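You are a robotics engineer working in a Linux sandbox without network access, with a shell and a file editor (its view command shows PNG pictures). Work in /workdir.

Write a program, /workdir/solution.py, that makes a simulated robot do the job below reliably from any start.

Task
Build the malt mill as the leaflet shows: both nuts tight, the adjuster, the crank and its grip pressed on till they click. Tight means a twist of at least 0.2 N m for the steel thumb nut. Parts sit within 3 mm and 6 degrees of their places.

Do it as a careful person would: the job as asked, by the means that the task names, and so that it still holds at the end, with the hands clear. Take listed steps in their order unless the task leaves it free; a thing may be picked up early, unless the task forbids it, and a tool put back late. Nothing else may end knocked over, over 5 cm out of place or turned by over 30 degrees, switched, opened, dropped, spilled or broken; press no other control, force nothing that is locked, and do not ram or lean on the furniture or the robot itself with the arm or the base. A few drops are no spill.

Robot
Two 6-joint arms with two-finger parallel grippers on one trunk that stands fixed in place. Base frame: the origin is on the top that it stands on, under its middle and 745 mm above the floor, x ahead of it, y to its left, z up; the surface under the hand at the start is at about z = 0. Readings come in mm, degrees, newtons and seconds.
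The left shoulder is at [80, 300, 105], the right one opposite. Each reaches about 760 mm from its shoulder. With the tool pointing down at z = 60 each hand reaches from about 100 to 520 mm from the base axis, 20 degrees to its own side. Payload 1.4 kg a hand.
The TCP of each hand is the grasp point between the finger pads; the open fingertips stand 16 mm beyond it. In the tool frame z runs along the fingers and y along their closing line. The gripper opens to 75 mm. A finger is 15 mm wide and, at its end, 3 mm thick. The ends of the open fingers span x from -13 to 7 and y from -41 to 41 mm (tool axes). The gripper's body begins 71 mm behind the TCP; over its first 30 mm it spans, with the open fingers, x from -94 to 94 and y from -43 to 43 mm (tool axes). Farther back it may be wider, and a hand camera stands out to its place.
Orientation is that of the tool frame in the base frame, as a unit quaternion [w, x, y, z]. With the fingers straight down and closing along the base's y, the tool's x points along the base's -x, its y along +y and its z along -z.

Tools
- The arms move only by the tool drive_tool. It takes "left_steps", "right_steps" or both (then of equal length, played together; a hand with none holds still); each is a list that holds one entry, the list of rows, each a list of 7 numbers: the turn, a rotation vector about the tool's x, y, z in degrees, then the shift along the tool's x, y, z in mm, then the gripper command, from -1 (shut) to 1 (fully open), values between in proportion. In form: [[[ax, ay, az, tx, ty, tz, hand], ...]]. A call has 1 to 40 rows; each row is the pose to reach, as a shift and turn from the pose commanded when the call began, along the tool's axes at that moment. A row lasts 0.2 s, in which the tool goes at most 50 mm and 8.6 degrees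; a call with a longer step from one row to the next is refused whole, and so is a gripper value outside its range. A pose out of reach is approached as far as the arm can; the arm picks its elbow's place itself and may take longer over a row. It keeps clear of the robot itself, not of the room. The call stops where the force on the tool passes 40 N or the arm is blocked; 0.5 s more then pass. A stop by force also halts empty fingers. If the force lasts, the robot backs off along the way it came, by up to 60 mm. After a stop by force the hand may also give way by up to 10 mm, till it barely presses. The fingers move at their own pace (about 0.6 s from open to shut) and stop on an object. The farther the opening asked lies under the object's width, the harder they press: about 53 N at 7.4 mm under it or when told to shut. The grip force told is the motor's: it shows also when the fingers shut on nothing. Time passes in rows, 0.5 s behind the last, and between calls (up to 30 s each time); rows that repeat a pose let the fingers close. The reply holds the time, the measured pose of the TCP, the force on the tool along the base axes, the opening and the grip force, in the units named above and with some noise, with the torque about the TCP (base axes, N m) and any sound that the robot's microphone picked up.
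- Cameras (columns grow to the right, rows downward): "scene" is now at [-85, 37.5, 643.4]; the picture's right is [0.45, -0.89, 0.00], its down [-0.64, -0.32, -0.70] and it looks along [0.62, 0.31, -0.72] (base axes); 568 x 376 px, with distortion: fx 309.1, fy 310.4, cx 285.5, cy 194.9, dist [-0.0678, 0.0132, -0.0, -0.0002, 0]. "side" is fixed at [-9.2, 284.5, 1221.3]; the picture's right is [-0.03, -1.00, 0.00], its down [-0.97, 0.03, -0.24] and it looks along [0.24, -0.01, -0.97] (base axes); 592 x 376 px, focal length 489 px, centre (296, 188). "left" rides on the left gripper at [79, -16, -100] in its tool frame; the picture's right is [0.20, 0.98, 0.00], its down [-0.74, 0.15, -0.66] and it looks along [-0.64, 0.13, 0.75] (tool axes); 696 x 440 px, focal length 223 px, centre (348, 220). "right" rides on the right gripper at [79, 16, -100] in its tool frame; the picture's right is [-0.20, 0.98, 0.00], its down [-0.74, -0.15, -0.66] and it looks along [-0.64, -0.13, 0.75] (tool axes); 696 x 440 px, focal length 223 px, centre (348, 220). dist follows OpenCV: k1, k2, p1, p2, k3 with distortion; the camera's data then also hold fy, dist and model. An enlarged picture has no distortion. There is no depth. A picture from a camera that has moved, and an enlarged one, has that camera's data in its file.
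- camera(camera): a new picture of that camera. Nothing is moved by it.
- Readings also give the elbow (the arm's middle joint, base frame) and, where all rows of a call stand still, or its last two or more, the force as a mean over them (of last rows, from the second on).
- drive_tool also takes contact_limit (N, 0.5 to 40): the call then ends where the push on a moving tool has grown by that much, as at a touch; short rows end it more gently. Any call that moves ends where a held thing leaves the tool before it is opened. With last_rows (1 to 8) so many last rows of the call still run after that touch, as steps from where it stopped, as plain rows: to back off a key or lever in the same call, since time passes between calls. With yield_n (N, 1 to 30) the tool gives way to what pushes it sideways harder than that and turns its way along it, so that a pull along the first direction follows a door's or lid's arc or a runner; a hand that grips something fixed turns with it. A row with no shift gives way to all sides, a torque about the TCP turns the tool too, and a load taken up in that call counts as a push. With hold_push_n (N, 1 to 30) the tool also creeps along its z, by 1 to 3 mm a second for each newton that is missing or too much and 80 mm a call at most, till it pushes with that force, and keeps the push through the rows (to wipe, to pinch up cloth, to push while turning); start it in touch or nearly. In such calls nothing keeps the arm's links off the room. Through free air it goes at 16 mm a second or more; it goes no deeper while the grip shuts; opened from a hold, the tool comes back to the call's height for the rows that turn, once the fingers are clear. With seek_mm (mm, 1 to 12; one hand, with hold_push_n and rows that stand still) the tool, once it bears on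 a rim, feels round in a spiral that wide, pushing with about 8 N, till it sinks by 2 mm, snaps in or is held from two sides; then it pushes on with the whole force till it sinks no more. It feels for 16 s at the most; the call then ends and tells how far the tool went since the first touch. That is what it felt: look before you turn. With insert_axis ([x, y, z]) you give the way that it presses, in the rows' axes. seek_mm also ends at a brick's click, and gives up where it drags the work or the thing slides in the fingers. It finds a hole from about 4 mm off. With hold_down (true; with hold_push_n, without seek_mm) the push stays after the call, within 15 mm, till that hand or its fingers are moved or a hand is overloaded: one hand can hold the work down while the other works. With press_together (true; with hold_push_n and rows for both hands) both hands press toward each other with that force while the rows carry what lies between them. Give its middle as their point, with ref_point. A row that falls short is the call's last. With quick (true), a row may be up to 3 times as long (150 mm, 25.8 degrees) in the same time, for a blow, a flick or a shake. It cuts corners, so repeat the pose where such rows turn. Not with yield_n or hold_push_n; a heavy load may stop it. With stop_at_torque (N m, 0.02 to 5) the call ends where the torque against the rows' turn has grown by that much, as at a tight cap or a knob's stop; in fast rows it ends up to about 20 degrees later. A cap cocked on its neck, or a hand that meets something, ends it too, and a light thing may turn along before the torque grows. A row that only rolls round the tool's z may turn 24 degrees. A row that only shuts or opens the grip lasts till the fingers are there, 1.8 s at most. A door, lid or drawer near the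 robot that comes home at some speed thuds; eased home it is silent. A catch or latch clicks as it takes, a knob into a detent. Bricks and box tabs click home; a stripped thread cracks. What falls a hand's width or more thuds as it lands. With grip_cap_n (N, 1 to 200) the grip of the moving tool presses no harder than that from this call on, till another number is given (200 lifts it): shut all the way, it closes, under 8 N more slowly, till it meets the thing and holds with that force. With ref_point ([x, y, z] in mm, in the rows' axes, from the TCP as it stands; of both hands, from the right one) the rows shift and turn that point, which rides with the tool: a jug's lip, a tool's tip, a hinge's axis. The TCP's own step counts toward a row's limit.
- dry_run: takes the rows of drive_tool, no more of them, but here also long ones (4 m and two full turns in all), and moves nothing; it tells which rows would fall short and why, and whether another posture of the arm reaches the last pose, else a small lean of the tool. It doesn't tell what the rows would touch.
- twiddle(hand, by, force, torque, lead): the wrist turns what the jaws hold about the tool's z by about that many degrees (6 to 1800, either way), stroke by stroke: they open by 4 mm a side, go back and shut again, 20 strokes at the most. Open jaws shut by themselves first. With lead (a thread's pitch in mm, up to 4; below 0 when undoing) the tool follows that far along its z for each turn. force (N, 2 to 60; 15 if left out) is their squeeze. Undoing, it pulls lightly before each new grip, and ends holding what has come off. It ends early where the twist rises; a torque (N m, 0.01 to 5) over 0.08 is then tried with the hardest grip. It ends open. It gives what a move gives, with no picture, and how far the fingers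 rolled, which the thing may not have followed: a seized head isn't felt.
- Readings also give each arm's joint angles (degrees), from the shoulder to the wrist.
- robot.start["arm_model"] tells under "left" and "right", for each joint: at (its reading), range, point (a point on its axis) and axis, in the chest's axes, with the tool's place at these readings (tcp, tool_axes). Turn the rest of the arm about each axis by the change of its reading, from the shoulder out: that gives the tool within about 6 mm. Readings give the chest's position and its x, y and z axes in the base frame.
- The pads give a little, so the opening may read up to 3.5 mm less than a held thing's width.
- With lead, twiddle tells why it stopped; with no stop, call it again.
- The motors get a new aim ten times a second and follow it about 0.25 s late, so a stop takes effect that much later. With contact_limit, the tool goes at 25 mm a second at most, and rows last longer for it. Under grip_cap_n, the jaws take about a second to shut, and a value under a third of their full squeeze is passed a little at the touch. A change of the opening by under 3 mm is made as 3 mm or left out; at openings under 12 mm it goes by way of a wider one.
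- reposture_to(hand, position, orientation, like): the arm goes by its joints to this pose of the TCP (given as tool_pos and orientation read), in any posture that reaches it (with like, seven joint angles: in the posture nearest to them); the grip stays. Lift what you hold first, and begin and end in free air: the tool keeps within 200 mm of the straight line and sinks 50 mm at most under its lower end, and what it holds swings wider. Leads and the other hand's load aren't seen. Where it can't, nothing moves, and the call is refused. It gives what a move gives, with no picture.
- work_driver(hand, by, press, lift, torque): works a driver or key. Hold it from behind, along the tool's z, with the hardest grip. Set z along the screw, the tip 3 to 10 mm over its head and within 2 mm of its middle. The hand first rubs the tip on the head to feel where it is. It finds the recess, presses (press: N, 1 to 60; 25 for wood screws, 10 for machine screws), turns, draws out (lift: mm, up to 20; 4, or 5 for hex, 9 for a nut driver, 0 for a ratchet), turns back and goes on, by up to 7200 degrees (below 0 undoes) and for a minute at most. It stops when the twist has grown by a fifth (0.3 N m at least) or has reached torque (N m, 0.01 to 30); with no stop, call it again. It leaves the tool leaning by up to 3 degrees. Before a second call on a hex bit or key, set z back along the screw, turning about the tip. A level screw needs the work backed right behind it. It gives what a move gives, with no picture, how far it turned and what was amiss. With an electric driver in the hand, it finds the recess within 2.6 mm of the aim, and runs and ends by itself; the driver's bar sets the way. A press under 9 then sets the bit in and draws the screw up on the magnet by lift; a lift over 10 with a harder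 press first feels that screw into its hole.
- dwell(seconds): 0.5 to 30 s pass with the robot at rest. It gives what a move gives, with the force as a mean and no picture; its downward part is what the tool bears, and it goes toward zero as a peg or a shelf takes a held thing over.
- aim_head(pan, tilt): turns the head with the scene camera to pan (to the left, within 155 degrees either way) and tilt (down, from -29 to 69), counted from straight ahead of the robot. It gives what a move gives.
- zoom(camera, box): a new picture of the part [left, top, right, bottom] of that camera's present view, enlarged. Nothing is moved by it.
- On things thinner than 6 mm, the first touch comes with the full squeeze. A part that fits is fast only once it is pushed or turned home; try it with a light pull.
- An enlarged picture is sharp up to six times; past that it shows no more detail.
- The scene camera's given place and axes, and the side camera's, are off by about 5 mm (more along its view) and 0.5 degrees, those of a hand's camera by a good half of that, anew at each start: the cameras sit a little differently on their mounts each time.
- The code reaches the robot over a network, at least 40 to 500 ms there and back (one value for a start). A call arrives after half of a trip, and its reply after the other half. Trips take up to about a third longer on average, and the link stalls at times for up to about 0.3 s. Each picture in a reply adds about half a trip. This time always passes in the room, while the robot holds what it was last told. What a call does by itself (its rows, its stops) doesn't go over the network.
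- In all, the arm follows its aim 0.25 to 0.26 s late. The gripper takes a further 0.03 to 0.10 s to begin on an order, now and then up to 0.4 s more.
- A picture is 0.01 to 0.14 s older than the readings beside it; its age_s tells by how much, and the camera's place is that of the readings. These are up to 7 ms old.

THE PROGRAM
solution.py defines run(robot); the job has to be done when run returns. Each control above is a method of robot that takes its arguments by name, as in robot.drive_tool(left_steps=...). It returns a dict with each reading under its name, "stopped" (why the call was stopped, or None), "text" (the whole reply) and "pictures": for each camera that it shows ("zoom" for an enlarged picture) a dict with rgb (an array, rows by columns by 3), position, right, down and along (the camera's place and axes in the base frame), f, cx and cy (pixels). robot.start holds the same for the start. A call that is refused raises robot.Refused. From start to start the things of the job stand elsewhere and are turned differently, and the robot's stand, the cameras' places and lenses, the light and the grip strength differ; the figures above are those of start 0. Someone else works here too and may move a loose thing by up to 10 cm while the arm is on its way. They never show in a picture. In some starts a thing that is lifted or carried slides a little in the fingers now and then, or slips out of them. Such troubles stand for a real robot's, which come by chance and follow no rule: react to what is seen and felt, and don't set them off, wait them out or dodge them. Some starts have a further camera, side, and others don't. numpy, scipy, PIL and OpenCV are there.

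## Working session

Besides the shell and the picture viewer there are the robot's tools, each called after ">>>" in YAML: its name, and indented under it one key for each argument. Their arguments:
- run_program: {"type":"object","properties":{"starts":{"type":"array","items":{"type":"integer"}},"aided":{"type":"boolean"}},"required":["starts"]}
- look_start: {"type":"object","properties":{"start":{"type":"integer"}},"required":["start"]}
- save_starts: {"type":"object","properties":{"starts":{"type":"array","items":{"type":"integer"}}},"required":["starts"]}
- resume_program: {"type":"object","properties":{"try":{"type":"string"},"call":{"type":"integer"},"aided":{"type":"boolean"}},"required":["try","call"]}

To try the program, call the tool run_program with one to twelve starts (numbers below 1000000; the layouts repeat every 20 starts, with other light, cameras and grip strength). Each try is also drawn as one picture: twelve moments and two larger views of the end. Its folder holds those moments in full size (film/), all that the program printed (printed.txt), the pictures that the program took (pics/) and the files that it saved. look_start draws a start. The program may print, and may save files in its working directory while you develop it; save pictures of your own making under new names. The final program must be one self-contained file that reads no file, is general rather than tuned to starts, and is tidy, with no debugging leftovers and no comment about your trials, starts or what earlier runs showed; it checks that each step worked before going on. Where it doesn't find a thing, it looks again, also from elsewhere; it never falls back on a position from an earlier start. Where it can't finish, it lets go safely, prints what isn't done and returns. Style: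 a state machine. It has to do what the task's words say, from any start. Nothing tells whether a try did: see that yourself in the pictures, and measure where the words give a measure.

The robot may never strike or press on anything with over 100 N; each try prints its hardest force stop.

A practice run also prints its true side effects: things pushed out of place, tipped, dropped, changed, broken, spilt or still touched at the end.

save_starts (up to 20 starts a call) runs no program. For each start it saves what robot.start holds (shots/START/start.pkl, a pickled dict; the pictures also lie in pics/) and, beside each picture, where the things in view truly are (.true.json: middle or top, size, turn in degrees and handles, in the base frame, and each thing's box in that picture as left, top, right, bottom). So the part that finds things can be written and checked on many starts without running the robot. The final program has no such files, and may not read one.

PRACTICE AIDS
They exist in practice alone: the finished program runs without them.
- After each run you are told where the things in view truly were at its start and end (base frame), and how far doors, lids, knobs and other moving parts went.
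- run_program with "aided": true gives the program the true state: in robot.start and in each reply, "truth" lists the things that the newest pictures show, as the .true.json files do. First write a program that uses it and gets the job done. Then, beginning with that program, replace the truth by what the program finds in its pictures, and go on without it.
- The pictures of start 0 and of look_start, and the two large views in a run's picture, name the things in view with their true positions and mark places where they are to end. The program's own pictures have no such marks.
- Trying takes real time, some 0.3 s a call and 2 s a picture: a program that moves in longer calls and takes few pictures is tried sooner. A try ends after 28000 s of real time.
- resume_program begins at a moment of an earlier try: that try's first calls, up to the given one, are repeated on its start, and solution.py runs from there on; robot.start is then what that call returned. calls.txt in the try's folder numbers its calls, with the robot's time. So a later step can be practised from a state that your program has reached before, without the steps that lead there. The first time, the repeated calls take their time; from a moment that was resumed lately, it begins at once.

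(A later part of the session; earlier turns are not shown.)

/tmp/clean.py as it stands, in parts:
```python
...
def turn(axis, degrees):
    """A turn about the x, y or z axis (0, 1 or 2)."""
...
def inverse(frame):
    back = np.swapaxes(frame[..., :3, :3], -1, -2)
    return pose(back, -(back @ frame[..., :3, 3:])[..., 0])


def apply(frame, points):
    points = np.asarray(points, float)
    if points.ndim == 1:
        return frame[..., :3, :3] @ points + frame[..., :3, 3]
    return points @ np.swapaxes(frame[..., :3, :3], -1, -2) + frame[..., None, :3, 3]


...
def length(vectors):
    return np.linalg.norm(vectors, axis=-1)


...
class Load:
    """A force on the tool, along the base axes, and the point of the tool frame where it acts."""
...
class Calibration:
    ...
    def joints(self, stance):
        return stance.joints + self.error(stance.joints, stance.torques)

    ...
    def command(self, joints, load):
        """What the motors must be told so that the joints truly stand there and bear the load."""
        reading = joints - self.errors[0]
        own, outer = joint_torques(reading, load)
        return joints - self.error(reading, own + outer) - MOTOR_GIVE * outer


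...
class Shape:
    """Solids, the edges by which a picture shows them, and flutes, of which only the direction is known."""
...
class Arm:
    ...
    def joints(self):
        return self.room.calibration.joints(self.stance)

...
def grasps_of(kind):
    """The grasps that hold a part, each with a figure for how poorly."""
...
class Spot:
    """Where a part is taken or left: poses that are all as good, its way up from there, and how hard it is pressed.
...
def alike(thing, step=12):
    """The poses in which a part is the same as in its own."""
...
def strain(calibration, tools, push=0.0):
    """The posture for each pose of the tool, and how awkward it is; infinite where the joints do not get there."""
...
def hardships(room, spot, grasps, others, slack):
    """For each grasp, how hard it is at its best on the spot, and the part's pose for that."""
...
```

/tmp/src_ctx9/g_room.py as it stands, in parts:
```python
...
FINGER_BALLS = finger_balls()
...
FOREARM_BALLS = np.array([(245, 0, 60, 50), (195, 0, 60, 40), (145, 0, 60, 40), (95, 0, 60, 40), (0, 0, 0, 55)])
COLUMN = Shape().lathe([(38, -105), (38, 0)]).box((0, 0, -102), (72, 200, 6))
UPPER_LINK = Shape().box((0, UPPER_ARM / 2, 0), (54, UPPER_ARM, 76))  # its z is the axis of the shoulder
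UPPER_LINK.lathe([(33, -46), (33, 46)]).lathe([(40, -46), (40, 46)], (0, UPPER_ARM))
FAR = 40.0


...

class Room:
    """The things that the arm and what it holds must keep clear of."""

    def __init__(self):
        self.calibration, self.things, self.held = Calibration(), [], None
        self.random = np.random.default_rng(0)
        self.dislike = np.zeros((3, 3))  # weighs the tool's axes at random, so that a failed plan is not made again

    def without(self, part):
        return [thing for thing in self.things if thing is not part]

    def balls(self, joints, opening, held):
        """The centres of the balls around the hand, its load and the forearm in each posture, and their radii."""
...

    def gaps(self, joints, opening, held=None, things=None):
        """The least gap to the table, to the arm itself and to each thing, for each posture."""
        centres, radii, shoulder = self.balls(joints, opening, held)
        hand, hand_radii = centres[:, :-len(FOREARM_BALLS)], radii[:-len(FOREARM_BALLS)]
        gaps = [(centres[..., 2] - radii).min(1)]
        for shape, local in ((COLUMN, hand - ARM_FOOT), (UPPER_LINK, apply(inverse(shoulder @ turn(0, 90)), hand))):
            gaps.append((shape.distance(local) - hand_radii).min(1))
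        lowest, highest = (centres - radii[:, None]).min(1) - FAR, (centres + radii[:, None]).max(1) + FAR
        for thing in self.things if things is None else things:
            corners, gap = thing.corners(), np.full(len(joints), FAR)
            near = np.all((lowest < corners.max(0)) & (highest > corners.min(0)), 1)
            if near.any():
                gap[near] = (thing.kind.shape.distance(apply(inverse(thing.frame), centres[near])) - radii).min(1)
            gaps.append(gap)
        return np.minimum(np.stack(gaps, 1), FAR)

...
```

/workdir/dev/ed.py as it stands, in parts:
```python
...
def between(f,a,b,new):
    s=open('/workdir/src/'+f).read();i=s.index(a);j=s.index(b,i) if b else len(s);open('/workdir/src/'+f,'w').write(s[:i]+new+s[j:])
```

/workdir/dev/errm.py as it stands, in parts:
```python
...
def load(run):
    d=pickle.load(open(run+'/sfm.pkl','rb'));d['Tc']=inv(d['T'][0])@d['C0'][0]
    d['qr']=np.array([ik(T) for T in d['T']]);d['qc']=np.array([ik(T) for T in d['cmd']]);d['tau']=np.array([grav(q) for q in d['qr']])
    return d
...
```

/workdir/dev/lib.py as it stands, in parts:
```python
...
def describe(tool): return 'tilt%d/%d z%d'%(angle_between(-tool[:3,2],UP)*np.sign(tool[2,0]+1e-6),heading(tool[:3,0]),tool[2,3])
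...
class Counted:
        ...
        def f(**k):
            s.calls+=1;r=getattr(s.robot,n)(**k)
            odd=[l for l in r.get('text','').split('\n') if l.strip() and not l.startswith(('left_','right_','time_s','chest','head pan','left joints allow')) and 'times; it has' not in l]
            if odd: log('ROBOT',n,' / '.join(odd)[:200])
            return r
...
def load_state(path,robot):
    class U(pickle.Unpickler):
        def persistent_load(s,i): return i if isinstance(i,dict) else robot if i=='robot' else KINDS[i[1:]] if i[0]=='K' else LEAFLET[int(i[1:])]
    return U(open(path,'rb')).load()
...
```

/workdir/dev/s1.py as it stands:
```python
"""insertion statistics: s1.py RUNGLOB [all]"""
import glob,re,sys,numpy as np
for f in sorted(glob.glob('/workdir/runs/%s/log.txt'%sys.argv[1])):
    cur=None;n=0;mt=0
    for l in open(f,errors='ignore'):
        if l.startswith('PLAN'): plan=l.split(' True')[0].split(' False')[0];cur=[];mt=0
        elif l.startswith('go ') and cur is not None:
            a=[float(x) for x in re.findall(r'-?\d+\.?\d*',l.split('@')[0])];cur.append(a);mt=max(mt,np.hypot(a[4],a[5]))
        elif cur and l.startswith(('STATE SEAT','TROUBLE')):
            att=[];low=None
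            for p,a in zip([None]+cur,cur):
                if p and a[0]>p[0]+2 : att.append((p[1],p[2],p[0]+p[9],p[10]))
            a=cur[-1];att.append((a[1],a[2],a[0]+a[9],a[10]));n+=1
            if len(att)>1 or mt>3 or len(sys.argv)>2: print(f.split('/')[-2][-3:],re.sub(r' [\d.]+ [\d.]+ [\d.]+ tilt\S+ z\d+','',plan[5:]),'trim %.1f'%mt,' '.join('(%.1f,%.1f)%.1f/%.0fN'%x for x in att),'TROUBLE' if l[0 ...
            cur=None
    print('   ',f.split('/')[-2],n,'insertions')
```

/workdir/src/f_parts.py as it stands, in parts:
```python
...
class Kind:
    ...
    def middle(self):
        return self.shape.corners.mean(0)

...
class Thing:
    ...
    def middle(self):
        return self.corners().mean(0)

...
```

```bash
cd /workdir/dev; cat ed.py; cat > /tmp/e.py <<'E'
from ed import *
between('g_room.py','COLUMN = Shape()','FAR = 40.0','''FAR = 40.0
''') if 0 else None
s=open('/workdir/src/g_room.py').read()
a=s.index('COLUMN = Shape()');b=s.index('FAR = 40.0')
s=s[:a]+s[b:]
s=s.replace('''class Room:
    """The things''','''def box_distance(points, centre, half):
    return length(np.maximum(np.abs(points - centre) - half, 0))


class Room:
    """The things''')
a=s.index('    def gaps(self');b=s.index('        lowest, highest =')
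s=s[:a]+'''    def own_gap(self, joints, opening, held):
        """The least gap between the hand and the arm's foot, shoulder and upper link, for each posture."""
        centres, radii, shoulder = self.balls(joints, opening, held)
        centres, radii = centres[:, :-len(FOREARM_BALLS)], radii[:-len(FOREARM_BALLS)]
        radii[:2 * len(FINGER_BALLS)] += 5
        fixed, local = apply(inverse(self.calibration.foot), centres), apply(inverse(shoulder), centres)
        gaps = (box_distance(fixed, ARM_FOOT * [1, 1, 0], (22, 88, 47)) - 13,
                length(apply(turn(2, joints[:, 0]), fixed - ARM_FOOT) - [14, 0, -2]) - 50,
                box_distance(local, (4.5, 0, UPPER_ARM), (0, 10, UPPER_ARM - 20)) - 27)
        return (np.min(gaps, 0) - radii).min(1)

    def gaps(self, joints, opening, held=None, things=None):
        """The least gap to the table, to the arm itself and to each thing, for each posture.

        The robot keeps clear of itself by its readings, so the gap counts both as it is and as it is read.
        """
        centres, radii, _ = self.balls(joints, opening, held)
        gaps, folded = [(centres[..., 2] - radii).min(1), np.full(len(joints), FAR)], joints[:, 2] > 100
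        if folded.any():
            read = self.calibration.command(joints[folded], Load())
            gaps[1][folded] = np.minimum(self.own_gap(joints[folded], opening, held) + 4, self.own_gap(read, opening, None))
'''+s[b:]
open('/workdir/src/g_room.py','w').write(s)
E
cp -r /workdir/src /tmp/src_ctx10; PYTHONPATH=. python /tmp/e.py
cat > b8.py <<'E'
from lib import *
room=Room();room.calibration.errors[:]=0
B,F=pickle.load(open('body.pkl','rb'))
print(np.quantile([room.gaps(b[0][None],b[1],things=[])[0,1] for b in B],[0,.1,.5,.9,.98,1]),np.quantile([room.gaps(b[3][None],b[1],things=[])[0,1] for b in B],[0,.1,.5,.9]))
for run in ('032_start432','030_start312'):
    st=sorted(int(f[:-4]) for f in os.listdir('../runs/%s/states'%run))
    b=load_state('../runs/%s/states/%d.pkl'%(run,st[2]),None);room=b.room
    part=min([p for p in b.loose if p.kind is BUSH],key=lambda p:length(p.middle()-ARM_FOOT));print(run,part.middle(),part.frame[:3,2],room.calibration.errors[0])
    print(apply(inverse(b.bench.frame),part.middle()))
    G=grasps_of(BUSH);T=(alike(part,4)[None]@np.array([g.frame for g in G])[:,None]);W=np.array([g.width for g in G])
    for w in (22,16):
        t=T[W==w].reshape(-1,4,4);j,c=strain(room.calibration,t);ok=np.isfinite(c);t,j=t[ok],j[ok]
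        g=np.concatenate([room.gaps(j[k:k+500],w+5,things=room.without(part)) for k in range(0,len(j),500)]);o=np.argsort(-g.min(1))[:4]
        for i in o: print(w,describe(t[i]),j[i].round(),g[i,:2],g[i,2:].min())
    for slack in (5,2.5): print(slack,hardships(room,Spot(alike(part),LIFT),G,room.without(part),slack)[0].min())
E
python b8.py
```

```text
def sub(f,old,new,n=1):
    s=open('/workdir/src/'+f).read();assert s.count(old)==n,(f,old,s.count(old));open('/workdir/src/'+f,'w').write(s.replace(old,new))
def between(f,a,b,new):
    s=open('/workdir/src/'+f).read();i=s.index(a);j=s.index(b,i) if b else len(s);open('/workdir/src/'+f,'w').write(s[:i]+new+s[j:])
[-17.63  -8.25  -3.5    0.92   3.21   6.21] [-9.25 -2.16  2.54  8.49]
032_start432 [111.22 333.89   8.59] [0.01 0.01 1.  ] [ 0.    0.02  0.15  3.54 -1.04 -0.1 ]
[-182.4    13.75    8.64]
22 tilt30/-110 z25 [-57.   1. 141.  68.  85.  11.] [ 8.8  -3.19] 1.739585814611953
22 tilt30/-110 z24 [-57.   1. 141.  68.  85.  11.] [ 7.8  -3.35] 0.9987653870895294
22 tilt20/-106 z26 [-57. -12. 145.  67.  86.  15.] [ 9.56 -3.45] 3.54479742383725
22 tilt30/-110 z23 [-57.   1. 142.  68.  85.  11.] [ 6.8  -3.82] 0.42541658100076774Traceback (most recent call last):
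  File "/workdir/dev/b8.py", line 13, in <module>
    g=np.concatenate([room.gaps(j[k:k+500],w+5,things=room.without(part)) for k in range(0,len(j),500)]);o=np.argsort(-g.min(1))[:4]
ValueError: need at least one array to concatenate
```

```bash
cd /workdir; for g in '030*' '032*'; do python dev/s1.py "$g" all; done | grep -E " (0|1|9|10) bush" | sort -k2,2n -k4,4 | cut -c1-200
```

```text
304 0 bush tilt0/137 z60 trim 0.5 (0.0,0.0)1.1/3N 
428 0 bush tilt0/137 z60 trim 1.7 (0.0,0.0)1.0/4N 
431 0 bush tilt0/137 z60 trim 0.4 (0.0,0.0)1.9/5N 
436 0 bush tilt0/137 z60 trim 0.4 (0.0,0.0)1.0/4N 
301 0 bush tilt0/138 z60 trim 0.1 (0.0,0.0)1.2/3N 
302 0 bush tilt0/138 z60 trim 0.5 (0.0,0.0)1.1/3N 
305 0 bush tilt0/138 z60 trim 0.4 (0.0,0.0)1.4/3N 
306 0 bush tilt0/138 z60 trim 0.1 (0.0,0.0)1.5/4N 
308 0 bush tilt0/138 z60 trim 0.8 (0.0,0.0)1.4/4N 
425 0 bush tilt0/138 z60 trim 1.0 (0.0,0.0)1.6/4N 
434 0 bush tilt0/138 z60 trim 0.5 (0.0,0.0)1.2/3N 
435 0 bush tilt0/138 z60 trim 0.4 (0.0,0.0)2.5/6N 
437 0 bush tilt0/138 z60 trim 1.0 (0.0,0.0)1.4/4N 
307 0 bush tilt0/139 z60 trim 1.2 (0.0,0.0)1.0/4N 
312 0 bush tilt10/161 z61 trim 1.1 (0.0,0.0)2.9/5N 
431 1 bush tilt-29/101 z60 trim 2.6 (0.0,0.0)8.4/5N (0.0,0.0)8.3/4N (0.0,0.0)8.1/3N (0.3,-1.3)10.0/7N (-0.3,1.3)6.8/7N (1.3,0.3)9.3/3N (-1.3,-0.3)10.1/6N (0.5,-2.5)10.1/4N (-0.5,2.5)9.9/6N (0.0,0.0)9.
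437 1 bush tilt-29/101 z60 trim 2.6 (0.0,0.0)9.7/6N (0.0,0.0)9.6/6N (0.0,0.0)9.3/6N (0.3,-1.3)9.6/5N (-0.3,1.3)5.5/4N 
307 1 bush tilt-49/139 z57 trim 0.9 (0.0,0.0)8.5/8N (0.0,0.0)8.6/6N (0.0,0.0)7.6/4N (1.0,-0.9)2.5/6N 
302 1 bush tilt0/-137 z60 trim 1.5 (0.0,0.0)1.0/4N 
305 1 bush tilt0/-137 z60 trim 1.1 (0.0,0.0)0.7/4N 
306 1 bush tilt0/-137 z60 trim 0.9 (0.0,0.0)1.0/4N 
308 1 bush tilt0/-137 z60 trim 0.1 (0.0,0.0)1.2/4N 
425 1 bush tilt0/-137 z60 trim 1.2 (0.0,0.0)1.1/3N 
434 1 bush tilt0/-137 z60 trim 0.6 (0.0,0.0)1.1/4N 
435 1 bush tilt0/-137 z60 trim 0.9 (0.0,0.0)10.1/6N (0.0,0.0)0.9/4N 
301 1 bush tilt0/-138 z60 trim 0.9 (0.0,0.0)1.2/4N 
304 1 bush tilt0/-138 z60 trim 0.3 (0.0,0.0)1.4/3N 
312 1 bush tilt0/-138 z60 trim 0.4 (0.0,0.0)3.8/7N 
428 1 bush tilt0/-138 z60 trim 2.1 (0.0,0.0)0.7/3N 
436 1 bush tilt0/-138 z60 trim 0.6 (0.0,0.0)0.8/3N 
431 1 bush tilt39/46 z59 trim 1.4 (0.0,0.0)9.8/5N (0.0,0.0)10.4/4N (0.0,0.0)9.3/4N (0.1,1.3)10.4/2N (-0.1,-1.3)9.4/4N (-1.3,0.1)2.0/3N 
431 1 bush tilt39/77 z59 trim 17.0 (0.0,0.0)10.9/6N (0.3,1.3)10.2/4N (-0.3,-1.3)10.3/2N (-1.3,0.3)10.3/3N (1.3,-0.3)10.2/3N (0.6,2.5)10.3/3N (-0.6,-2.5)10.3/3N (-0.6,-2.5)11.3/-1N TROUBLE
307 9 bush tilt-29/-172 z163 trim 2.0 (0.0,0.0)2.3/4N 
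434 9 bush tilt-29/-172 z163 trim 0.4 (0.0,0.0)0.5/3N 
301 9 bush tilt-29/-173 z163 trim 1.4 (0.0,0.0)0.9/4N 
302 9 bush tilt-29/-173 z163 trim 1.4 (0.0,0.0)1.1/4N 
306 9 bush tilt-29/-173 z163 trim 0.9 (0.0,0.0)9.2/5N (0.0,0.0)9.0/4N (0.0,0.0)1.3/3N 
425 9 bush tilt-29/-173 z163 trim 1.1 (0.0,0.0)1.7/3N 
435 9 bush tilt-29/-173 z163 trim 0.4 (0.0,0.0)1.2/4N 
428 9 bush tilt-29/-174 z163 trim 1.2 (0.0,0.0)9.7/3N (0.0,0.0)9.2/5N (0.0,0.0)1.2/4N 
308 9 bush tilt-30/-173 z163 trim 0.3 (0.0,0.0)1.7/4N 
304 9 bush tilt-30/-174 z163 trim 0.6 (0.0,0.0)1.1/3N 
312 9 bush tilt-30/-174 z163 trim 0.4 (0.0,0.0)0.2/3N 
436 9 bush tilt-30/-174 z163 trim 1.4 (0.0,0.0)9.2/5N (0.0,0.0)1.7/4N 
437 9 bush tilt-40/162 z162 trim 2.0 (0.0,0.0)9.0/5N (0.0,0.0)1.3/4N 
301 10 bush tilt-29/-173 z163 trim 1.4 (0.0,0.0)0.1/2N 
306 10 bush tilt-29/-173 z163 trim 0.2 (0.0,0.0)1.1/3N 
425 10 bush tilt-29/-173 z163 trim 1.2 (0.0,0.0)2.1/3N 
434 10 bush tilt-29/-173 z163 trim 0.3 (0.0,0.0)2.2/5N 
435 10 bush tilt-29/-173 z163 trim 3.0 (0.0,0.0)8.4/7N (0.0,0.0)8.4/5N (0.0,0.0)8.4/6N (1.3,0.1)8.8/5N (-1.3,-0.1)0.4/4N 
428 10 bush tilt-29/-174 z163 trim 0.3 (0.0,0.0)1.3/2N 
304 10 bush tilt-30/-174 z163 trim 1.9 (0.0,0.0)8.8/4N (0.0,0.0)8.7/4N (0.0,0.0)1.4/5N 
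436 10 bush tilt-30/-174 z163 trim 1.3 (0.0,0.0)8.3/4N (0.0,0.0)0.3/2N 
302 10 bush tilt-39/-149 z162 trim 3.0 (0.0,0.0)9.3/5N (0.0,0.0)9.3/5N (0.0,0.0)9.4/6N (1.1,0.7)9.5/5N (-1.1,-0.7)8.5/3N (-0.7,1.1)9.5/3N (0.7,-1.1)8.8/4N (2.2,1.3)9.6/6N (-2.2,-1.3)1.3/1N 
307 10 bush tilt-39/-149 z162 trim 3.2 (0.0,0.0)8.7/3N (0.0,0.0)8.5/6N (0.0,0.0)8.4/5N (1.1,0.7)9.2/5N (-1.1,-0.7)1.7/4N 
308 10 bush tilt-40/-150 z162 trim 0.6 (0.0,0.0)8.3/4N (0.0,0.0)8.4/5N (0.0,0.0)1.4/5N 
437 10 bush tilt-50/-138 z160 trim 1.1 (0.0,0.0)3.1/5N 
```

```bash
cd /workdir; cat src/e_vision.py
```

```text
# ---------------------------------------------------------------- fitting shapes to pictures

def edge_field(image, faint):
    """For each pixel the way of its edge, as a complex number of twice the angle that is near 1 for a clear edge."""
    across, down = [cv2.Sobel(image, cv2.CV_32F, *order, scale=1 / 8) for order in ((1, 0), (0, 1))]
    xx, xy, yy = [cv2.transform(a * b, np.ones((1, 3))) for a, b in ((across, across), (across, down), (down, down))]
    return (xx - yy + 2j * xy) * (1 / (xx + yy + np.float32(faint) ** 2))


def doubled(normals):
    return (normals[..., 0] + 1j * normals[..., 1]) ** 2


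class View:
    """A picture of the hand's camera, with the pose of the camera and the things that may hide others in it."""

    def __init__(self, picture, stance, opening=75.0):
        self.rgb, self.focal, self.stance, self.opening = picture["rgb"], picture["f"], stance, opening
        self.centre = np.array([picture["cx"], picture["cy"]]) - 0.5
        self.size = np.array(self.rgb.shape[1::-1])
        self.smooth = cv2.GaussianBlur(self.rgb.astype(np.float32), (0, 0), 0.8)
        self.grain = max(np.median(length(np.diff(self.smooth[::4], axis=1))), 0.25)
        self.camera = self.tool = None
        self.blockers, self.fields = [], {}

    def place(self, calibration):
        self.tool = calibration.tool(calibration.joints(self.stance))
        self.camera = self.tool @ calibration.mount
        return self

    def behind(self, blockers):
        view = copy.copy(self)
        view.blockers = blockers
        return view

    def moved(self, move):
        view = copy.copy(self)
        view.tool, view.camera = move @ self.tool, move @ self.camera
        return view

    def among(self, things, target):
        """The same view with those things as blockers that may stand between the camera and the target."""
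        eye, middle = self.camera[:3, 3], target.middle()

        def in_the_way(thing):
            sight = np.linspace(eye, middle, 20)
            return thing.kind.shape.distance(apply(inverse(thing.frame), sight)).min() < target.kind.shape.size / 2

        return self.behind([thing for thing in things if thing is not target and not thing.is_block and in_the_way(thing)])

    def colours(self, thing):
        """The z in its own frame and the colour of each visible point of a thing."""
        shape = thing.kind.shape
        points = shape.skin[~shape.hides(shape.skin, apply(inverse(thing.frame), self.camera[:3, 3]))]
        points = points[self.shows(apply(thing.frame, points))]
        return points[:, 2], self.colours_at(apply(thing.frame, points))

    def colours_at(self, points):
        columns, rows = np.round(self.project(points)).astype(int).T
        return self.smooth[rows, columns]

    def level_points(self, height):
        """Where the lines of sight of every fourth pixel come down to a height."""
        rows, columns = grid(*[np.arange(2, size, 4) for size in self.size[::-1]])
        ways = np.c_[(np.c_[columns, rows] - self.centre) / self.focal, np.ones(len(rows))] @ self.camera[:3, :3].T
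        return self.camera[:3, 3] + ways * (height - self.camera[2, 3]) / np.minimum(ways[:, 2:], -0.05)

    def project(self, points):
        local = (points - self.camera[:3, 3]) @ self.camera[:3, :3]
        return local[..., :2] / np.maximum(local[..., 2:], 1) * self.focal + self.centre

    def mm_per_pixel(self, point):
        local = apply(inverse(self.camera), point)
        return max(local[2], 20) / self.focal

    def shows(self, points, border=3):
        """Whether the points lie in the picture and neither the gripper nor a blocker hides them."""
        pixels = self.project(points)
        seen = np.all((pixels > border) & (pixels < self.size - 1 - border), 1)
        seen &= (points - self.camera[:3, 3]) @ self.camera[:3, 2] > 20
        to_tool = inverse(self.tool)
        seen[seen] = ~gripper_hides(apply(to_tool, points[seen]), apply(to_tool, self.camera[:3, 3]), self.opening)
        for thing in self.blockers:
            back = inverse(thing.frame)
            seen[seen] = ~thing.kind.shape.hides(apply(back, points[seen]), apply(back, self.camera[:3, 3]), 0.5)
        return seen

    def outline(self, shape, frame, spacing, fluted=False):
        """The visible edge points of a shape, their pixels, and the normals of the edges in the picture."""
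        eye = apply(inverse(frame), self.camera[:3, 3])
        points, ways = shape.edges(eye, spacing, fluted)
        clear = ~shape.hides(points, eye)
        points, ways = apply(frame, points[clear]), ways[clear] @ frame[:3, :3].T
        seen = self.shows(points)
        points, ways = points[seen], ways[seen]
        pixels = self.project(points)
        along = self.project(points + 0.1 * ways) - pixels
        long_enough = length(along) > 0.025 / self.mm_per_pixel(frame[:3, 3])
        return points[long_enough], pixels[long_enough], unit(along[long_enough]) @ [[0, 1], [-1, 0]]

    def agreement(self, shape, frames, blur):
        """How well the edges of the shape lie on the picture's in each of some like poses, and how many count."""
        middle = frames[len(frames) // 2]
        points, _, normals = self.outline(shape, middle, shape.size / 25, True)
        if len(points) < 8:
            return np.zeros(len(frames)), 0
        step = max(round(0.7 * blur / self.mm_per_pixel(points.mean(0))), 1)
        if step not in self.fields:
            small = cv2.resize(self.smooth, None, fx=1 / step, fy=1 / step, interpolation=cv2.INTER_AREA)
            self.fields[step] = np.pad(edge_field(small, 1.5 + self.grain), 1)
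        edges = self.fields[step]
        pixels = (self.project(apply(frames @ inverse(middle), points)) + 0.5) / step + 1
        columns, rows = np.moveaxis(np.clip(pixels, 0, np.array(edges.shape[::-1]) - 1).astype(int), -1, 0)
        return (edges[rows, columns] * doubled(normals).conj()).real.sum(1), len(points)

    def steps(self, pixels, normals, reach):
        """Where the colour steps along each normal, and how clearly (0 to 1; 0 where it does not)."""
        offsets = np.arange(-reach - 2, reach + 3, dtype=np.float32)
        along = normals @ [[0, 1], [-1, 0]]
        colours = 0
        for side in (-2, 0, 2):
            at = (pixels + side * along)[:, None] + offsets[:, None] * normals[:, None]
            colours = colours + cv2.remap(self.smooth, at.astype(np.float32), None, cv2.INTER_LINEAR,
                                          borderMode=cv2.BORDER_REPLICATE) / 3
        slope = length(colours[:, 2:] - colours[:, :-2]) / 2
        left, middle, right = slope[:, :-2], slope[:, 1:-1], slope[:, 2:]
        peak = (middle > left) & (middle >= right)
        where = offsets[2:-2] + np.where(peak, (right - left) / np.maximum(2 * (2 * middle - left - right), 1e-6), 0)
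        return where, peak * middle ** 2 / (middle ** 2 + (3 * self.grain) ** 2)


FINGER_SIDES = np.array([[1, 0, 0, 8.5], [0, 0, 1, 18], [-0.69, 0, 0.72, 24], [0, 0, -1, 75], [-1, 0, 0, 97],
                         [0, -1, 0, 1.0], [0, 0.94, 0.34, 10.5], [0, 1, 0, 29]])


def gripper_hides(points, eye, opening):
    """Whether a finger or the gripper's body lies between the points and the eye, all in the tool frame."""
    hidden = Solid(np.array([-44, 0, -105]), np.array([54, 48, 37]), False).hides(points, eye, 0)
    for side in (-1, 1):
        start, end = [p * [1, side, 1] - [0, opening / 2, 0] for p in (points, eye)]
        room = FINGER_SIDES[:, 3] - start @ FINGER_SIDES[:, :3].T
        rate = (end - start) @ FINGER_SIDES[:, :3].T + 1e-9
        enter = np.where(rate < 0, room / rate, 0).max(1, initial=0)
        hidden |= enter < np.where(rate > 0, room / rate, 1).min(1, initial=1)
    return hidden


def pixel_slopes(view, points, normals, pivot):
    """How far each point crosses its edge in the picture for each degree and mm of a twist about the pivot."""
    local = (points - view.camera[:3, 3]) @ view.camera[:3, :3]
    push = np.c_[normals, -np.sum(normals * local[:, :2], 1) / local[:, 2]] * view.focal / local[:, 2:]
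    push = push @ view.camera[:3, :3].T
    return np.c_[np.radians(np.cross(points - pivot, push)), push]


def nudge(frame, twist):
    """The frame turned about its own origin and shifted, both along the base axes."""
    step = from_twist(twist)
    return pose(step[:3, :3] @ frame[:3, :3], frame[:3, 3] + step[:3, 3])


def offset_from(frame, origin):
    return np.r_[to_twist(frame @ inverse(origin))[:3], frame[:3, 3] - origin[:3, 3]]


@dataclass
class Fit:
    frame: np.ndarray
    support: float
    points: int


def refine(shape, prior, views, spread, tolerances):
    """Moves a shape till its edges lie on those of the pictures.

    The spread says how far it may go from the prior: six standard deviations, or their covariance.
    The support is the share of the visible edges found, beyond what chance gives; all directions count alike.
    """
    stiffness = np.linalg.inv(np.diag(np.square(spread, dtype=float)) if np.ndim(spread) == 1 else spread)
    frame, spacing = prior, np.clip(shape.size / 50, 1.2, 6)
    for tolerance in tolerances:
        evidence = []
        for view in views:
            points, pixels, normals = view.outline(shape, frame, spacing)
            if len(points) >= 8:
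                scale = view.mm_per_pixel(points.mean(0))
                width = max(tolerance / scale, 0.7)
                sectors = np.round(heading(normals) / 22.5).astype(int) % 8
                evidence.append((pixel_slopes(view, points, normals, frame[:3, 3]), width, scale,
                                 1 / (np.bincount(sectors)[sectors] + 0.1 * len(points)),
                                 *view.steps(pixels, normals, int(max(2.5 * width, 5)))))
        if not evidence:
            return Fit(frame, 0.0, 0)
        twist, away = np.zeros(6), offset_from(frame, prior)
        for _ in range(5):
            information, pull, found, count = np.zeros((6, 6)), np.zeros(6), 0.0, 0
            for slopes, width, scale, rarity, where, clarity in evidence:
                merit = clarity * np.exp(-0.5 * ((where - (slopes @ twist)[:, None]) / width) ** 2)
                rows, best = np.arange(len(where)), merit.argmax(1)
                noise = (max(0.4 * width, 0.15 / scale)) ** 2 * max(len(rows) / 30, 1)
                weighted = slopes.T * merit[rows, best] / noise
                information += weighted @ slopes
                pull += weighted @ where[rows, best]
                chance = 0.5 * np.minimum(2.5 * width * clarity.mean(1), 1)
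                found += len(rows) * np.average(merit[rows, best] - chance, weights=rarity)
                count += len(rows)
            twist = np.linalg.solve(information + stiffness, pull - stiffness @ away)
        frame, support = nudge(frame, twist), found / count
    return Fit(frame, support, count)


def best_of(shape, frames, views, blur=1.5):
    """The one of some like poses that agrees best with the pictures, and how well (up to 1)."""
    sums, counts = zip(*[view.agreement(shape, frames, blur) for view in views])
    scores = np.sum(sums, 0) / max(sum(counts), 1)
    return frames[scores.argmax()], scores.max()


def leads_among(shape, groups, views, blur):
    """The best pose out of each group of like poses, the likeliest first."""
    bests = [best_of(shape, frames, views, blur) for frames in groups]
    return [frame for frame, _ in sorted(bests, key=lambda best: -best[1])]


def raised(frames, heights):
    """Each of the frames at each of the heights above its own."""
    return (shift(np.outer(heights, UP))[:, None] @ frames).reshape(-1, 4, 4)


def displaced(frame, reach, step, yaws=(0,)):
    """The frame shifted sideways by all multiples of the step within the reach, and turned about the upright."""
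    offsets = np.arange(-(reach // step), reach // step + 1) * step
    x, y, yaw = grid(offsets, offsets, yaws)
    return pose(turn(2, yaw)[:, :3, :3] @ frame[:3, :3], frame[:3, 3] + np.c_[x, y, 0 * x])


def tipped(frame, reach, step):
    """The frame tipped about its origin by all multiples of the step within the reach."""
    angles = np.arange(-(reach // step), reach // step + 1) * step
    x, y = grid(angles, angles)
    return pose((turn(0, x) @ turn(1, y))[:, :3, :3] @ frame[:3, :3], frame[:3, 3])
```

```bash
cd /workdir; cat src/j_find.py; cat dev/t26.py
```

```text
# ---------------------------------------------------------------- calibrating on the mill's base

def level(place):
    """The pose of the base that stands on the mat at x, y and a heading."""
    return shift([*place[:2], MAT_TOP + MILL_FLOOR]) @ turn(2, place[2])


def laid_flat(view, image, corner, cell, counts):
    """A view's image laid onto the level plane of the corner, with its columns along x and its rows along y."""
    lens = np.array([[view.focal, 0, view.centre[0]], [0, view.focal, view.centre[1]], [0, 0, 1]])
    to_pixels = lens @ view.camera[:3, :3].T @ np.c_[[cell, 0, 0], [0, cell, 0], corner - view.camera[:3, 3]]
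    return cv2.warpPerspective(image, to_pixels, tuple(map(int, counts)), borderValue=[np.nan] * 3,
                               flags=cv2.INTER_LINEAR | cv2.WARP_INVERSE_MAP)


def spot_base(view, middle):
    """The pose of the base, found from its red plate, or None."""
    corner = np.r_[middle[:2] - 300, MAT_TOP + MILL_FLOOR]
    red, green, blue = np.moveaxis(np.nan_to_num(laid_flat(view, view.smooth, corner, 2, (300, 300))), -1, 0)
    mask = (red > 1.12 * green + 8) & (green - blue < 0.45 * (red - green))
    mask = cv2.morphologyEx(mask.astype(np.uint8), cv2.MORPH_OPEN, np.ones((3, 3)))
    fits = []
    for contour in cv2.findContours(mask, cv2.RETR_EXTERNAL, cv2.CHAIN_APPROX_NONE)[0]:
        centre, sides, angle = cv2.minAreaRect(contour)
        if 50 < max(sides) < 110 and 18 < min(sides) < 45:
            angle = (angle + 90 * (sides[1] > sides[0])) % 180
            guess = level([*corner[:2] + 2 * np.array(centre), angle])
            fits.append(sight_base(view, guess, 18))
    best = max(fits, key=lambda fit: fit.support, default=None)
    return best.frame if best and best.support > 0.45 else None


def sight_base(view, guess, reach):
    """Fits the base to one picture, in which it may lie off the guess by the reach."""
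    frame = best_of(BASE.shape, displaced(guess, reach, 3, (-4, -2, 0, 2, 4)), [view], 3)[0]
    frame = refine(BASE.shape, frame, [view], [2, 2, 4, 15, 15, 15], (5, 3.5, 2)).frame
    frame = best_of(BASE.shape, tipped(frame, 7, 0.7), [view], 1.5)[0]
    return refine(BASE.shape, frame, [view], [4, 4, 4, 15, 15, 15], (2, 1.2, 0.8, 0.5, 0.3))


def calibrate(sightings):
    """The calibration and the pose of the base that best explain the sightings: (stance, base as the camera saw it)."""
    stances, seen = zip(*sightings)
    stance = Stance(np.array([s.joints for s in stances]), np.array([s.torques for s in stances]))
    count = len(Calibration.SPREAD)

    def bases(calibration):
        return calibration.tool(calibration.joints(stance)) @ calibration.mount @ np.array(seen)

    def misses(unknowns):
        found, base = bases(Calibration.from_deviations(unknowns[:count])), level(unknowns[count:])
        turns = Rotation.from_matrix(found[:, :3, :3] @ base[:3, :3].T).as_rotvec(degrees=True)
        errors = np.c_[turns / 0.1, (found[:, :3, 3] - base[:3, 3]) / 0.4].ravel()
        return np.r_[unknowns[:count], errors / (1 + (errors / 3) ** 2) ** 0.25]

    first = bases(Calibration())[0]
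    unknowns = least_squares(misses, np.r_[np.zeros(count), first[:2, 3], heading(first[:3, 0])], method="lm").x
    return Calibration.from_deviations(unknowns[:count]), level(unknowns[count:])


def sighting_miss(sighting, calibration, base):
    """How far a sighting puts the base off its pose, in mm at the distance of the camera."""
    stance, seen = sighting
    miss = offset_from(calibration.tool(calibration.joints(stance)) @ calibration.mount @ seen, base)
    return length(miss * [5, 5, 5, 1, 1, 1])


# ---------------------------------------------------------------- finding the loose parts

CELL = 2.0


@dataclass
class Find:
    thing: Thing
    score: float


def ranked(finds):
    return sorted(finds, key=lambda find: -find.score)


def colour_misses(seen, colour):
    """How the seen colours differ from a colour in tint and brightness, each in its usual spread."""
    red, green, blue = np.moveaxis(np.log(np.add(seen, 4) / np.add(colour, 4)), -1, 0)
    return np.stack([(red - green) / 0.08, (blue - green) / 0.11, green / 0.35], -1)


class Sweep:
    """What several views show together on level planes over an area, apart from the known things."""

    def __init__(self, views, low, high, known, floors):
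        self.views, self.low, self.known, self.floors = views, np.array(low[:2]), known, np.array(floors)
        self.counts = np.array([fft.next_fast_len(int(span / CELL)) for span in np.subtract(high, low)[:2]])
        self.images, self.planes = [self.masked(view) for view in views], {}

    def masked(self, view):
        """The view's image, with NaN on the known parts, on what is kept out of, and along the fixtures' edges."""
        shown = view.behind([thing for thing in self.known if thing.kind in PARTS]).shows(view.level_points(0), 0)
        shown &= view.behind([thing for thing in self.known if thing.is_block]).shows(view.level_points(45), 0)
        shown = shown.reshape(-1, len(np.arange(2, view.size[0], 4))).astype(np.float32)
        shown = cv2.resize(shown, tuple(map(int, view.size)))
        for thing in self.known:
            if thing.kind in (BENCH, BASE):
                for pixel in view.outline(thing.kind.shape, thing.frame, 1.5)[1]:
                    cv2.circle(shown, tuple(map(int, np.round(pixel))), 2, 0, -1)
        return np.where(shown[..., None] > 0.9, view.smooth, np.nan)

    def plane(self, height):
        """The spectrum of the edges and the colours on the plane at a height."""
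        if height not in self.planes:
            edges, weights = np.zeros(self.counts[::-1], np.complex64), np.full(self.counts[::-1], 0.01)
            colours = np.zeros((*weights.shape, 3))
            for view, image in zip(self.views, self.images):
                nadir, above = (view.camera[:2, 3] - self.low) / CELL, (view.camera[2, 3] - height) / CELL
                first, last = [np.clip(nadir + side * 1.2 * above, 0, self.counts).astype(int) for side in (-1, 1)]
                if np.all(last - first > 4):
                    corner = np.r_[self.low + (first - 0.25) * CELL, height]
                    flat = cv2.resize(laid_flat(view, image, corner, CELL / 2, 2 * (last - first)), None, fx=0.5, fy=0.5)
                    seen, window = edge_field(flat, 2 + view.grain), np.s_[first[1]:last[1], first[0]:last[0]]
                    rows, columns = np.ogrid[window]
                    slant = ((columns - nadir[0]) ** 2 + (rows - nadir[1]) ** 2) / above ** 2
                    weight = np.isfinite(seen) / (1 + slant) ** 6
                    edges[window] += np.nan_to_num(seen) * weight
                    colours[window] += np.nan_to_num(flat) * weight[..., None]
                    weights[window] += weight
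            self.planes[height] = (fft.fft2((edges / weights).astype(np.complex64)),
                                   np.uint8(colours / np.maximum(weights - 0.01, 1e-6)[..., None]))
        return self.planes[height]

    def hunches(self, kind):
        """The poses in which the part, as seen from above, fits the edges and the colours best."""
        found = []
        for turns in kind.lies:
            points, ways, face, height = from_above(kind, turns)
            spectra, colours = map(np.array, zip(*[self.plane(4 * round((floor + height) / 4)) for floor in self.floors]))
            best, best_yaw = np.zeros((2, *spectra.shape), np.float32)
            for yaw in [0] if kind.is_round and turns[1] % 180 == 0 else np.arange(0, 360, 650 / kind.shape.size):
                rotation, template = turn(2, yaw)[:2, :2], np.zeros(spectra.shape[1:], np.complex64)
                columns, rows = np.round(points @ rotation.T / CELL).astype(int).T
                np.add.at(template, (rows, columns), -doubled(ways @ rotation.T) / (len(points) + 15))
                scores = fft.ifft2(spectra * fft.fft2(template).conj()).real
                best_yaw[scores > best] = yaw
                np.maximum(best, scores, out=best)
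            peaks = levels, rows, columns = np.nonzero((best == ndimage.maximum_filter(best, (3, 7, 7))) & (best > 0.15))
            places = shift(np.c_[self.low + CELL * np.c_[columns, rows], self.floors[levels]]) @ turn(2, best_yaw[peaks])
            cells = np.clip(np.round((apply(places, face)[..., :2] - self.low) / CELL), 0, self.counts - 1).astype(int)
            seen = np.median(colours[levels[:, None], cells[..., 1], cells[..., 0]], 1)
            scores = best[peaks] - 0.07 * np.maximum(length(colour_misses(seen, kind.colour)) - 1.5, 0)
            resting = kind.resting(turns)
            found += [Find(Thing(kind, places[i] @ resting), scores[i]) for i in np.argsort(-scores)[:200]]
        return ranked(found)


@cache
def from_above(kind, turns):
    """What shows a resting part from above: points and directions of edges, points on its face, their usual height."""
    frame = kind.resting(turns)
    eye = apply(inverse(frame), 320 * UP)
    points, ways = kind.shape.edges(eye, 1.5, True)
    clear = ~kind.shape.hides(points, eye, -0.05)
    points, ways = apply(frame, points[clear]), ways[clear] @ frame[:3, :3].T
    height = np.median(points[:, 2])
    plain = (np.abs(points[:, 2] - height) < 20) & (np.abs(ways[:, 2]) < 0.8)
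    face = apply(frame, kind.shape.skin[~kind.shape.hides(kind.shape.skin, eye)])
    return points[plain, :2], unit(ways[plain, :2]), face[::len(face) // 40 + 1] * [0.9, 0.9, 1], height


def views_of(thing, views, others, count=4):
    """The views that show most of the thing, and largest."""
    middle, points = thing.middle(), thing.skin()[::7]
    views = [view for view in views if np.all(np.abs(view.project(middle) / view.size - 0.5) < 0.5)]
    worth = np.array([view.shows(points).mean() ** 4 / view.mm_per_pixel(middle) for view in views])
    best = np.argsort(-worth)[:count]
    return [views[index].among(others, thing) for index in best if worth[index] > 0.2 * worth.max()]


def off_colour(thing, views):
    """How unlike its kind the body and the tip of the thing are coloured in the views; up to 2 is usual."""
    samples, tip = [view.colours(thing) for view in views], thing.kind.tip
    start = tip[0] if tip else np.inf
    bodies = [np.median(seen[heights < start], 0) for heights, seen in samples if np.sum(heights < start) > 3]
    tips = [np.quantile(length(colour_misses(seen[heights >= start], tip[1])), 0.25)
            for heights, seen in samples if np.sum(heights >= start) > 3]
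    body = length(np.median(colour_misses(bodies, thing.kind.colour), 0)) if bodies else 9.0
    return body, min(tips, default=3.5 if tip else 0.0)


def looks_like_twin(thing, views):
    """From 0 to 1: the long roller shows the yellow band of the short one, or the grip's hole is at its other end."""
    signs = []
    for view in views:
        if thing.kind is LONG_ROLLER:
            heights, seen = view.colours(thing)
            _, green, blue = seen[np.abs(heights - 127.5) < 4].T + 4
            signs += [4 * np.median(np.log(green / blue)) - 1.5] if len(green) > 1 else []
        elif thing.kind is GRIP:
            for end, outward in ((0, -1), (60, 1)):
                face = apply(thing.frame, np.concatenate([apply(spins(60), [radius, 0, end]) for radius in (2, 7)]))
                if angle_between(view.camera[:3, 3] - face[0], outward * thing.frame[:3, 2]) < 72 and view.shows(face).all():
                    middle, rim = np.median(view.colours_at(face).sum(1).reshape(2, -1), 1) + 10
                    signs.append(outward * (8 * np.log(rim / middle) - 1))
    return np.clip(np.mean(signs), 0, 1) if signs else 0.0


def home_in(thing, views, supports):
    """Fits a resting part that lies within some mm and degrees of its guessed pose; a true one scores above 0.5."""
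    kind = thing.kind
    shape, frame = Shape().add(kind.shape, -kind.middle), thing.frame @ shift(kind.middle)
    lean = 5 if abs(frame[2, 2]) < 0.99 or not kind.is_round else 1
    frame = best_of(shape, np.concatenate([displaced(shift(height * UP) @ frame, 4.5, 1.5, (-3, 0, 3))
                                           for height in ((-4, -2, 0) if lean > 1 else (0,))]), views, 2)[0]
    if lean > 1:
        frame = best_of(shape, tipped(frame, 16, 2), views, 2)[0]
    frame = refine(shape, frame, views, [lean, lean, 5, 3, 3, 1.5], (2.0, 1.2, 0.8, 0.5)).frame
    fits = [refine(shape, frame, [view], [0.4, 0.4, 0.4, 1.5, 1.5, 0.5], (1.5, 0.8, 0.5)) for view in views]
    edges = np.average([fit.support + 0.5 * best_of(shape, fit.frame[None], [view], 1)[1] for fit, view in zip(fits, views)],
                       weights=[fit.points + 1 for fit in fits])
    thing = Thing(kind, frame @ shift(-kind.middle))
    body, tip = off_colour(thing, views)
    return Find(thing, edges - 0.15 * max(body - 2, 0) - np.clip(0.07 * (tip - 2), 0, 0.3)
                - 0.3 * looks_like_twin(thing, views) - np.clip(0.04 * (abs(thing.gap(supports)) - 2), 0, 0.25))


def twins(thing):
    """What the thing is easily mistaken for: the other roller, itself end for end or resting in another way."""
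    kind, band = thing.kind, thing.kind.bands[0]
    if kind.is_small or kind is CRANK:
        yaw = turn(2, heading(thing.frame[:3, 0]))
        return [Thing(kind, shift(thing.middle() - apply(frame, kind.middle)) @ frame) for turns in kind.lies
                for frame in yaw @ spins(180 if kind is CRANK else 24 if turns[1] % 180 else 360) @ kind.resting(turns)]
    if kind in (TUBE, PLATE):
        return []
    middle = (band.low + band.high) / 2 * UP
    frames = thing.frame, thing.frame @ shift(middle) @ turn(0, 180) @ shift(-middle)
    return [Thing(other, frame) for other in (ROLLERS if kind in ROLLERS else [kind]) for frame in frames
            if other is not kind or frame is not thing.frame]


def glance(thing, views, reach=4.5):
    """The thing moved within the reach to where it agrees best with the views, and how well."""
    yaws = 3 * np.arange(-(reach // 4), reach // 4 + 1)
    frame = best_of(thing.kind.shape, displaced(thing.frame, reach, 1.5, yaws), views, 2)[0]
    frame, agreement = best_of(thing.kind.shape, displaced(frame, 1.5, 0.75), views, 1)
    return Find(Thing(thing.kind, frame), agreement)


def identify(thing, views, supports):
    """The best fit of a guessed part or of one of its twins."""
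    finds = [home_in(thing, views, supports)]
    if finds[0].score > 0.15:
        others = ranked(glance(twin.dropped(supports), views) for twin in twins(finds[0].thing))
        finds += [home_in(other.thing, views, supports) for other in others[:3]]
    return ranked(finds)[0]


def finds_of(kind, tries, sweep, spent):
    """Follows up the best hunches for a kind, except for those near to a spent one."""
    leads, finds = [], []
    for hunch in sweep.hunches(kind):
        if any(other.distance(hunch.thing.middle()) < 4 for other in sweep.known if other.is_block):
            continue
        middle = hunch.thing.middle()
        rests = (Thing(kind, shift(middle) @ spin @ shift(-middle) @ hunch.thing.frame).dropped(sweep.known)
                 for spin in spins(180))
        thing = next((thing for thing in rests if abs(thing.middle() - middle)[2] < 30), None)
        views = thing and not any(map(thing.resembles, spent)) and views_of(thing, sweep.views, sweep.known)
        if views:
            promise = hunch.score + glance(thing, views).score - 0.15 * max(off_colour(thing, views)[0], 1.5)
            leads.append((promise, thing, views))
        if len(leads) >= 5 * tries:
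            break
    for _, thing, views in sorted(leads, key=lambda lead: -lead[0])[:tries]:
        if not any(find.score > 0.85 and find.thing.distance(thing.middle()) < 0 for find in finds):
            finds.append(identify(thing, views, sweep.known))
    return finds


def find_parts(wanted, sweep, spent=(), patience=3):
    """The likeliest parts of the wanted kinds (a list, with repeats) that the sweep shows."""
    finds, parts = [], []
    for kind in dict.fromkeys(wanted):
        finds += finds_of(kind, patience + 2 * wanted.count(kind), sweep, spent)
    for find in ranked(finds):
        thing, solid = find.thing, [thing for thing in sweep.known if not thing.is_block]
        if (find.score > 0.3 and sum(part.thing.kind is thing.kind for part in parts) < wanted.count(thing.kind)
                and not any(map(thing.overlaps, solid + [part.thing for part in parts]))
                and not any(map(thing.resembles, spent))):
            parts.append(find)
    return parts
from lib import *
import lib
def state_at(run,call):
    n=max(int(f[:-4]) for f in os.listdir('/workdir/runs/%s/states'%run) if int(f[:-4])<=call)
    b=load_state('/workdir/runs/%s/states/%d.pkl'%(run,n),None);b.mill.swing=0.
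    for p in b.mill.parts:
        if p.kind is CRANK: p.frame=b.mill.base.frame@shift(CRANK_SEAT)
    return b
ims=[]
def lg(*a,views=(),things=()):
    print('   ',*[np.round(x,2) if not isinstance(x,str) else x for x in a])
    if a[0]=='top': ims.append(overlay(views[0],things,2,1.6))
lib.log=lg
for run,n,call in [('304',372,1184),('304',424,1404),('307',372,1248),('308',339,1283),('308',355,1660),('308',380,2070),('307',155,528)]:
    b=state_at('030_start'+run,call);v,_=load_ov('030_start'+run,n);print(run,n,angle_between(v.camera[:3,3]-b.mill.base.frame[:3,3]-150*UP,UP));t=time.time()
    b.mill.find_crank(v);print(time.time()-t)
sheet(ims,cols=4,W=1600)
for run in ('304','312','305'):
  b=state_at('030_start'+run,2000)
  for d,t in (((210,270),(0,15)),((170,230),(0,15)),((210,270),(0,30))):
    P,W=viewpoints(b.room,patch(apply(b.mill.base.frame,CRANK_SEAT),125),d,t,33,MILL_HEIGHT)
    print(run,d,t,len(P),len(P) and (angle_between(W,UP).min().round(),share_in_view(b.room.calibration,b.room.calibration.tool(P),patch(apply(b.mill.base.frame,CRANK_SEAT),125),33).mean()))
```

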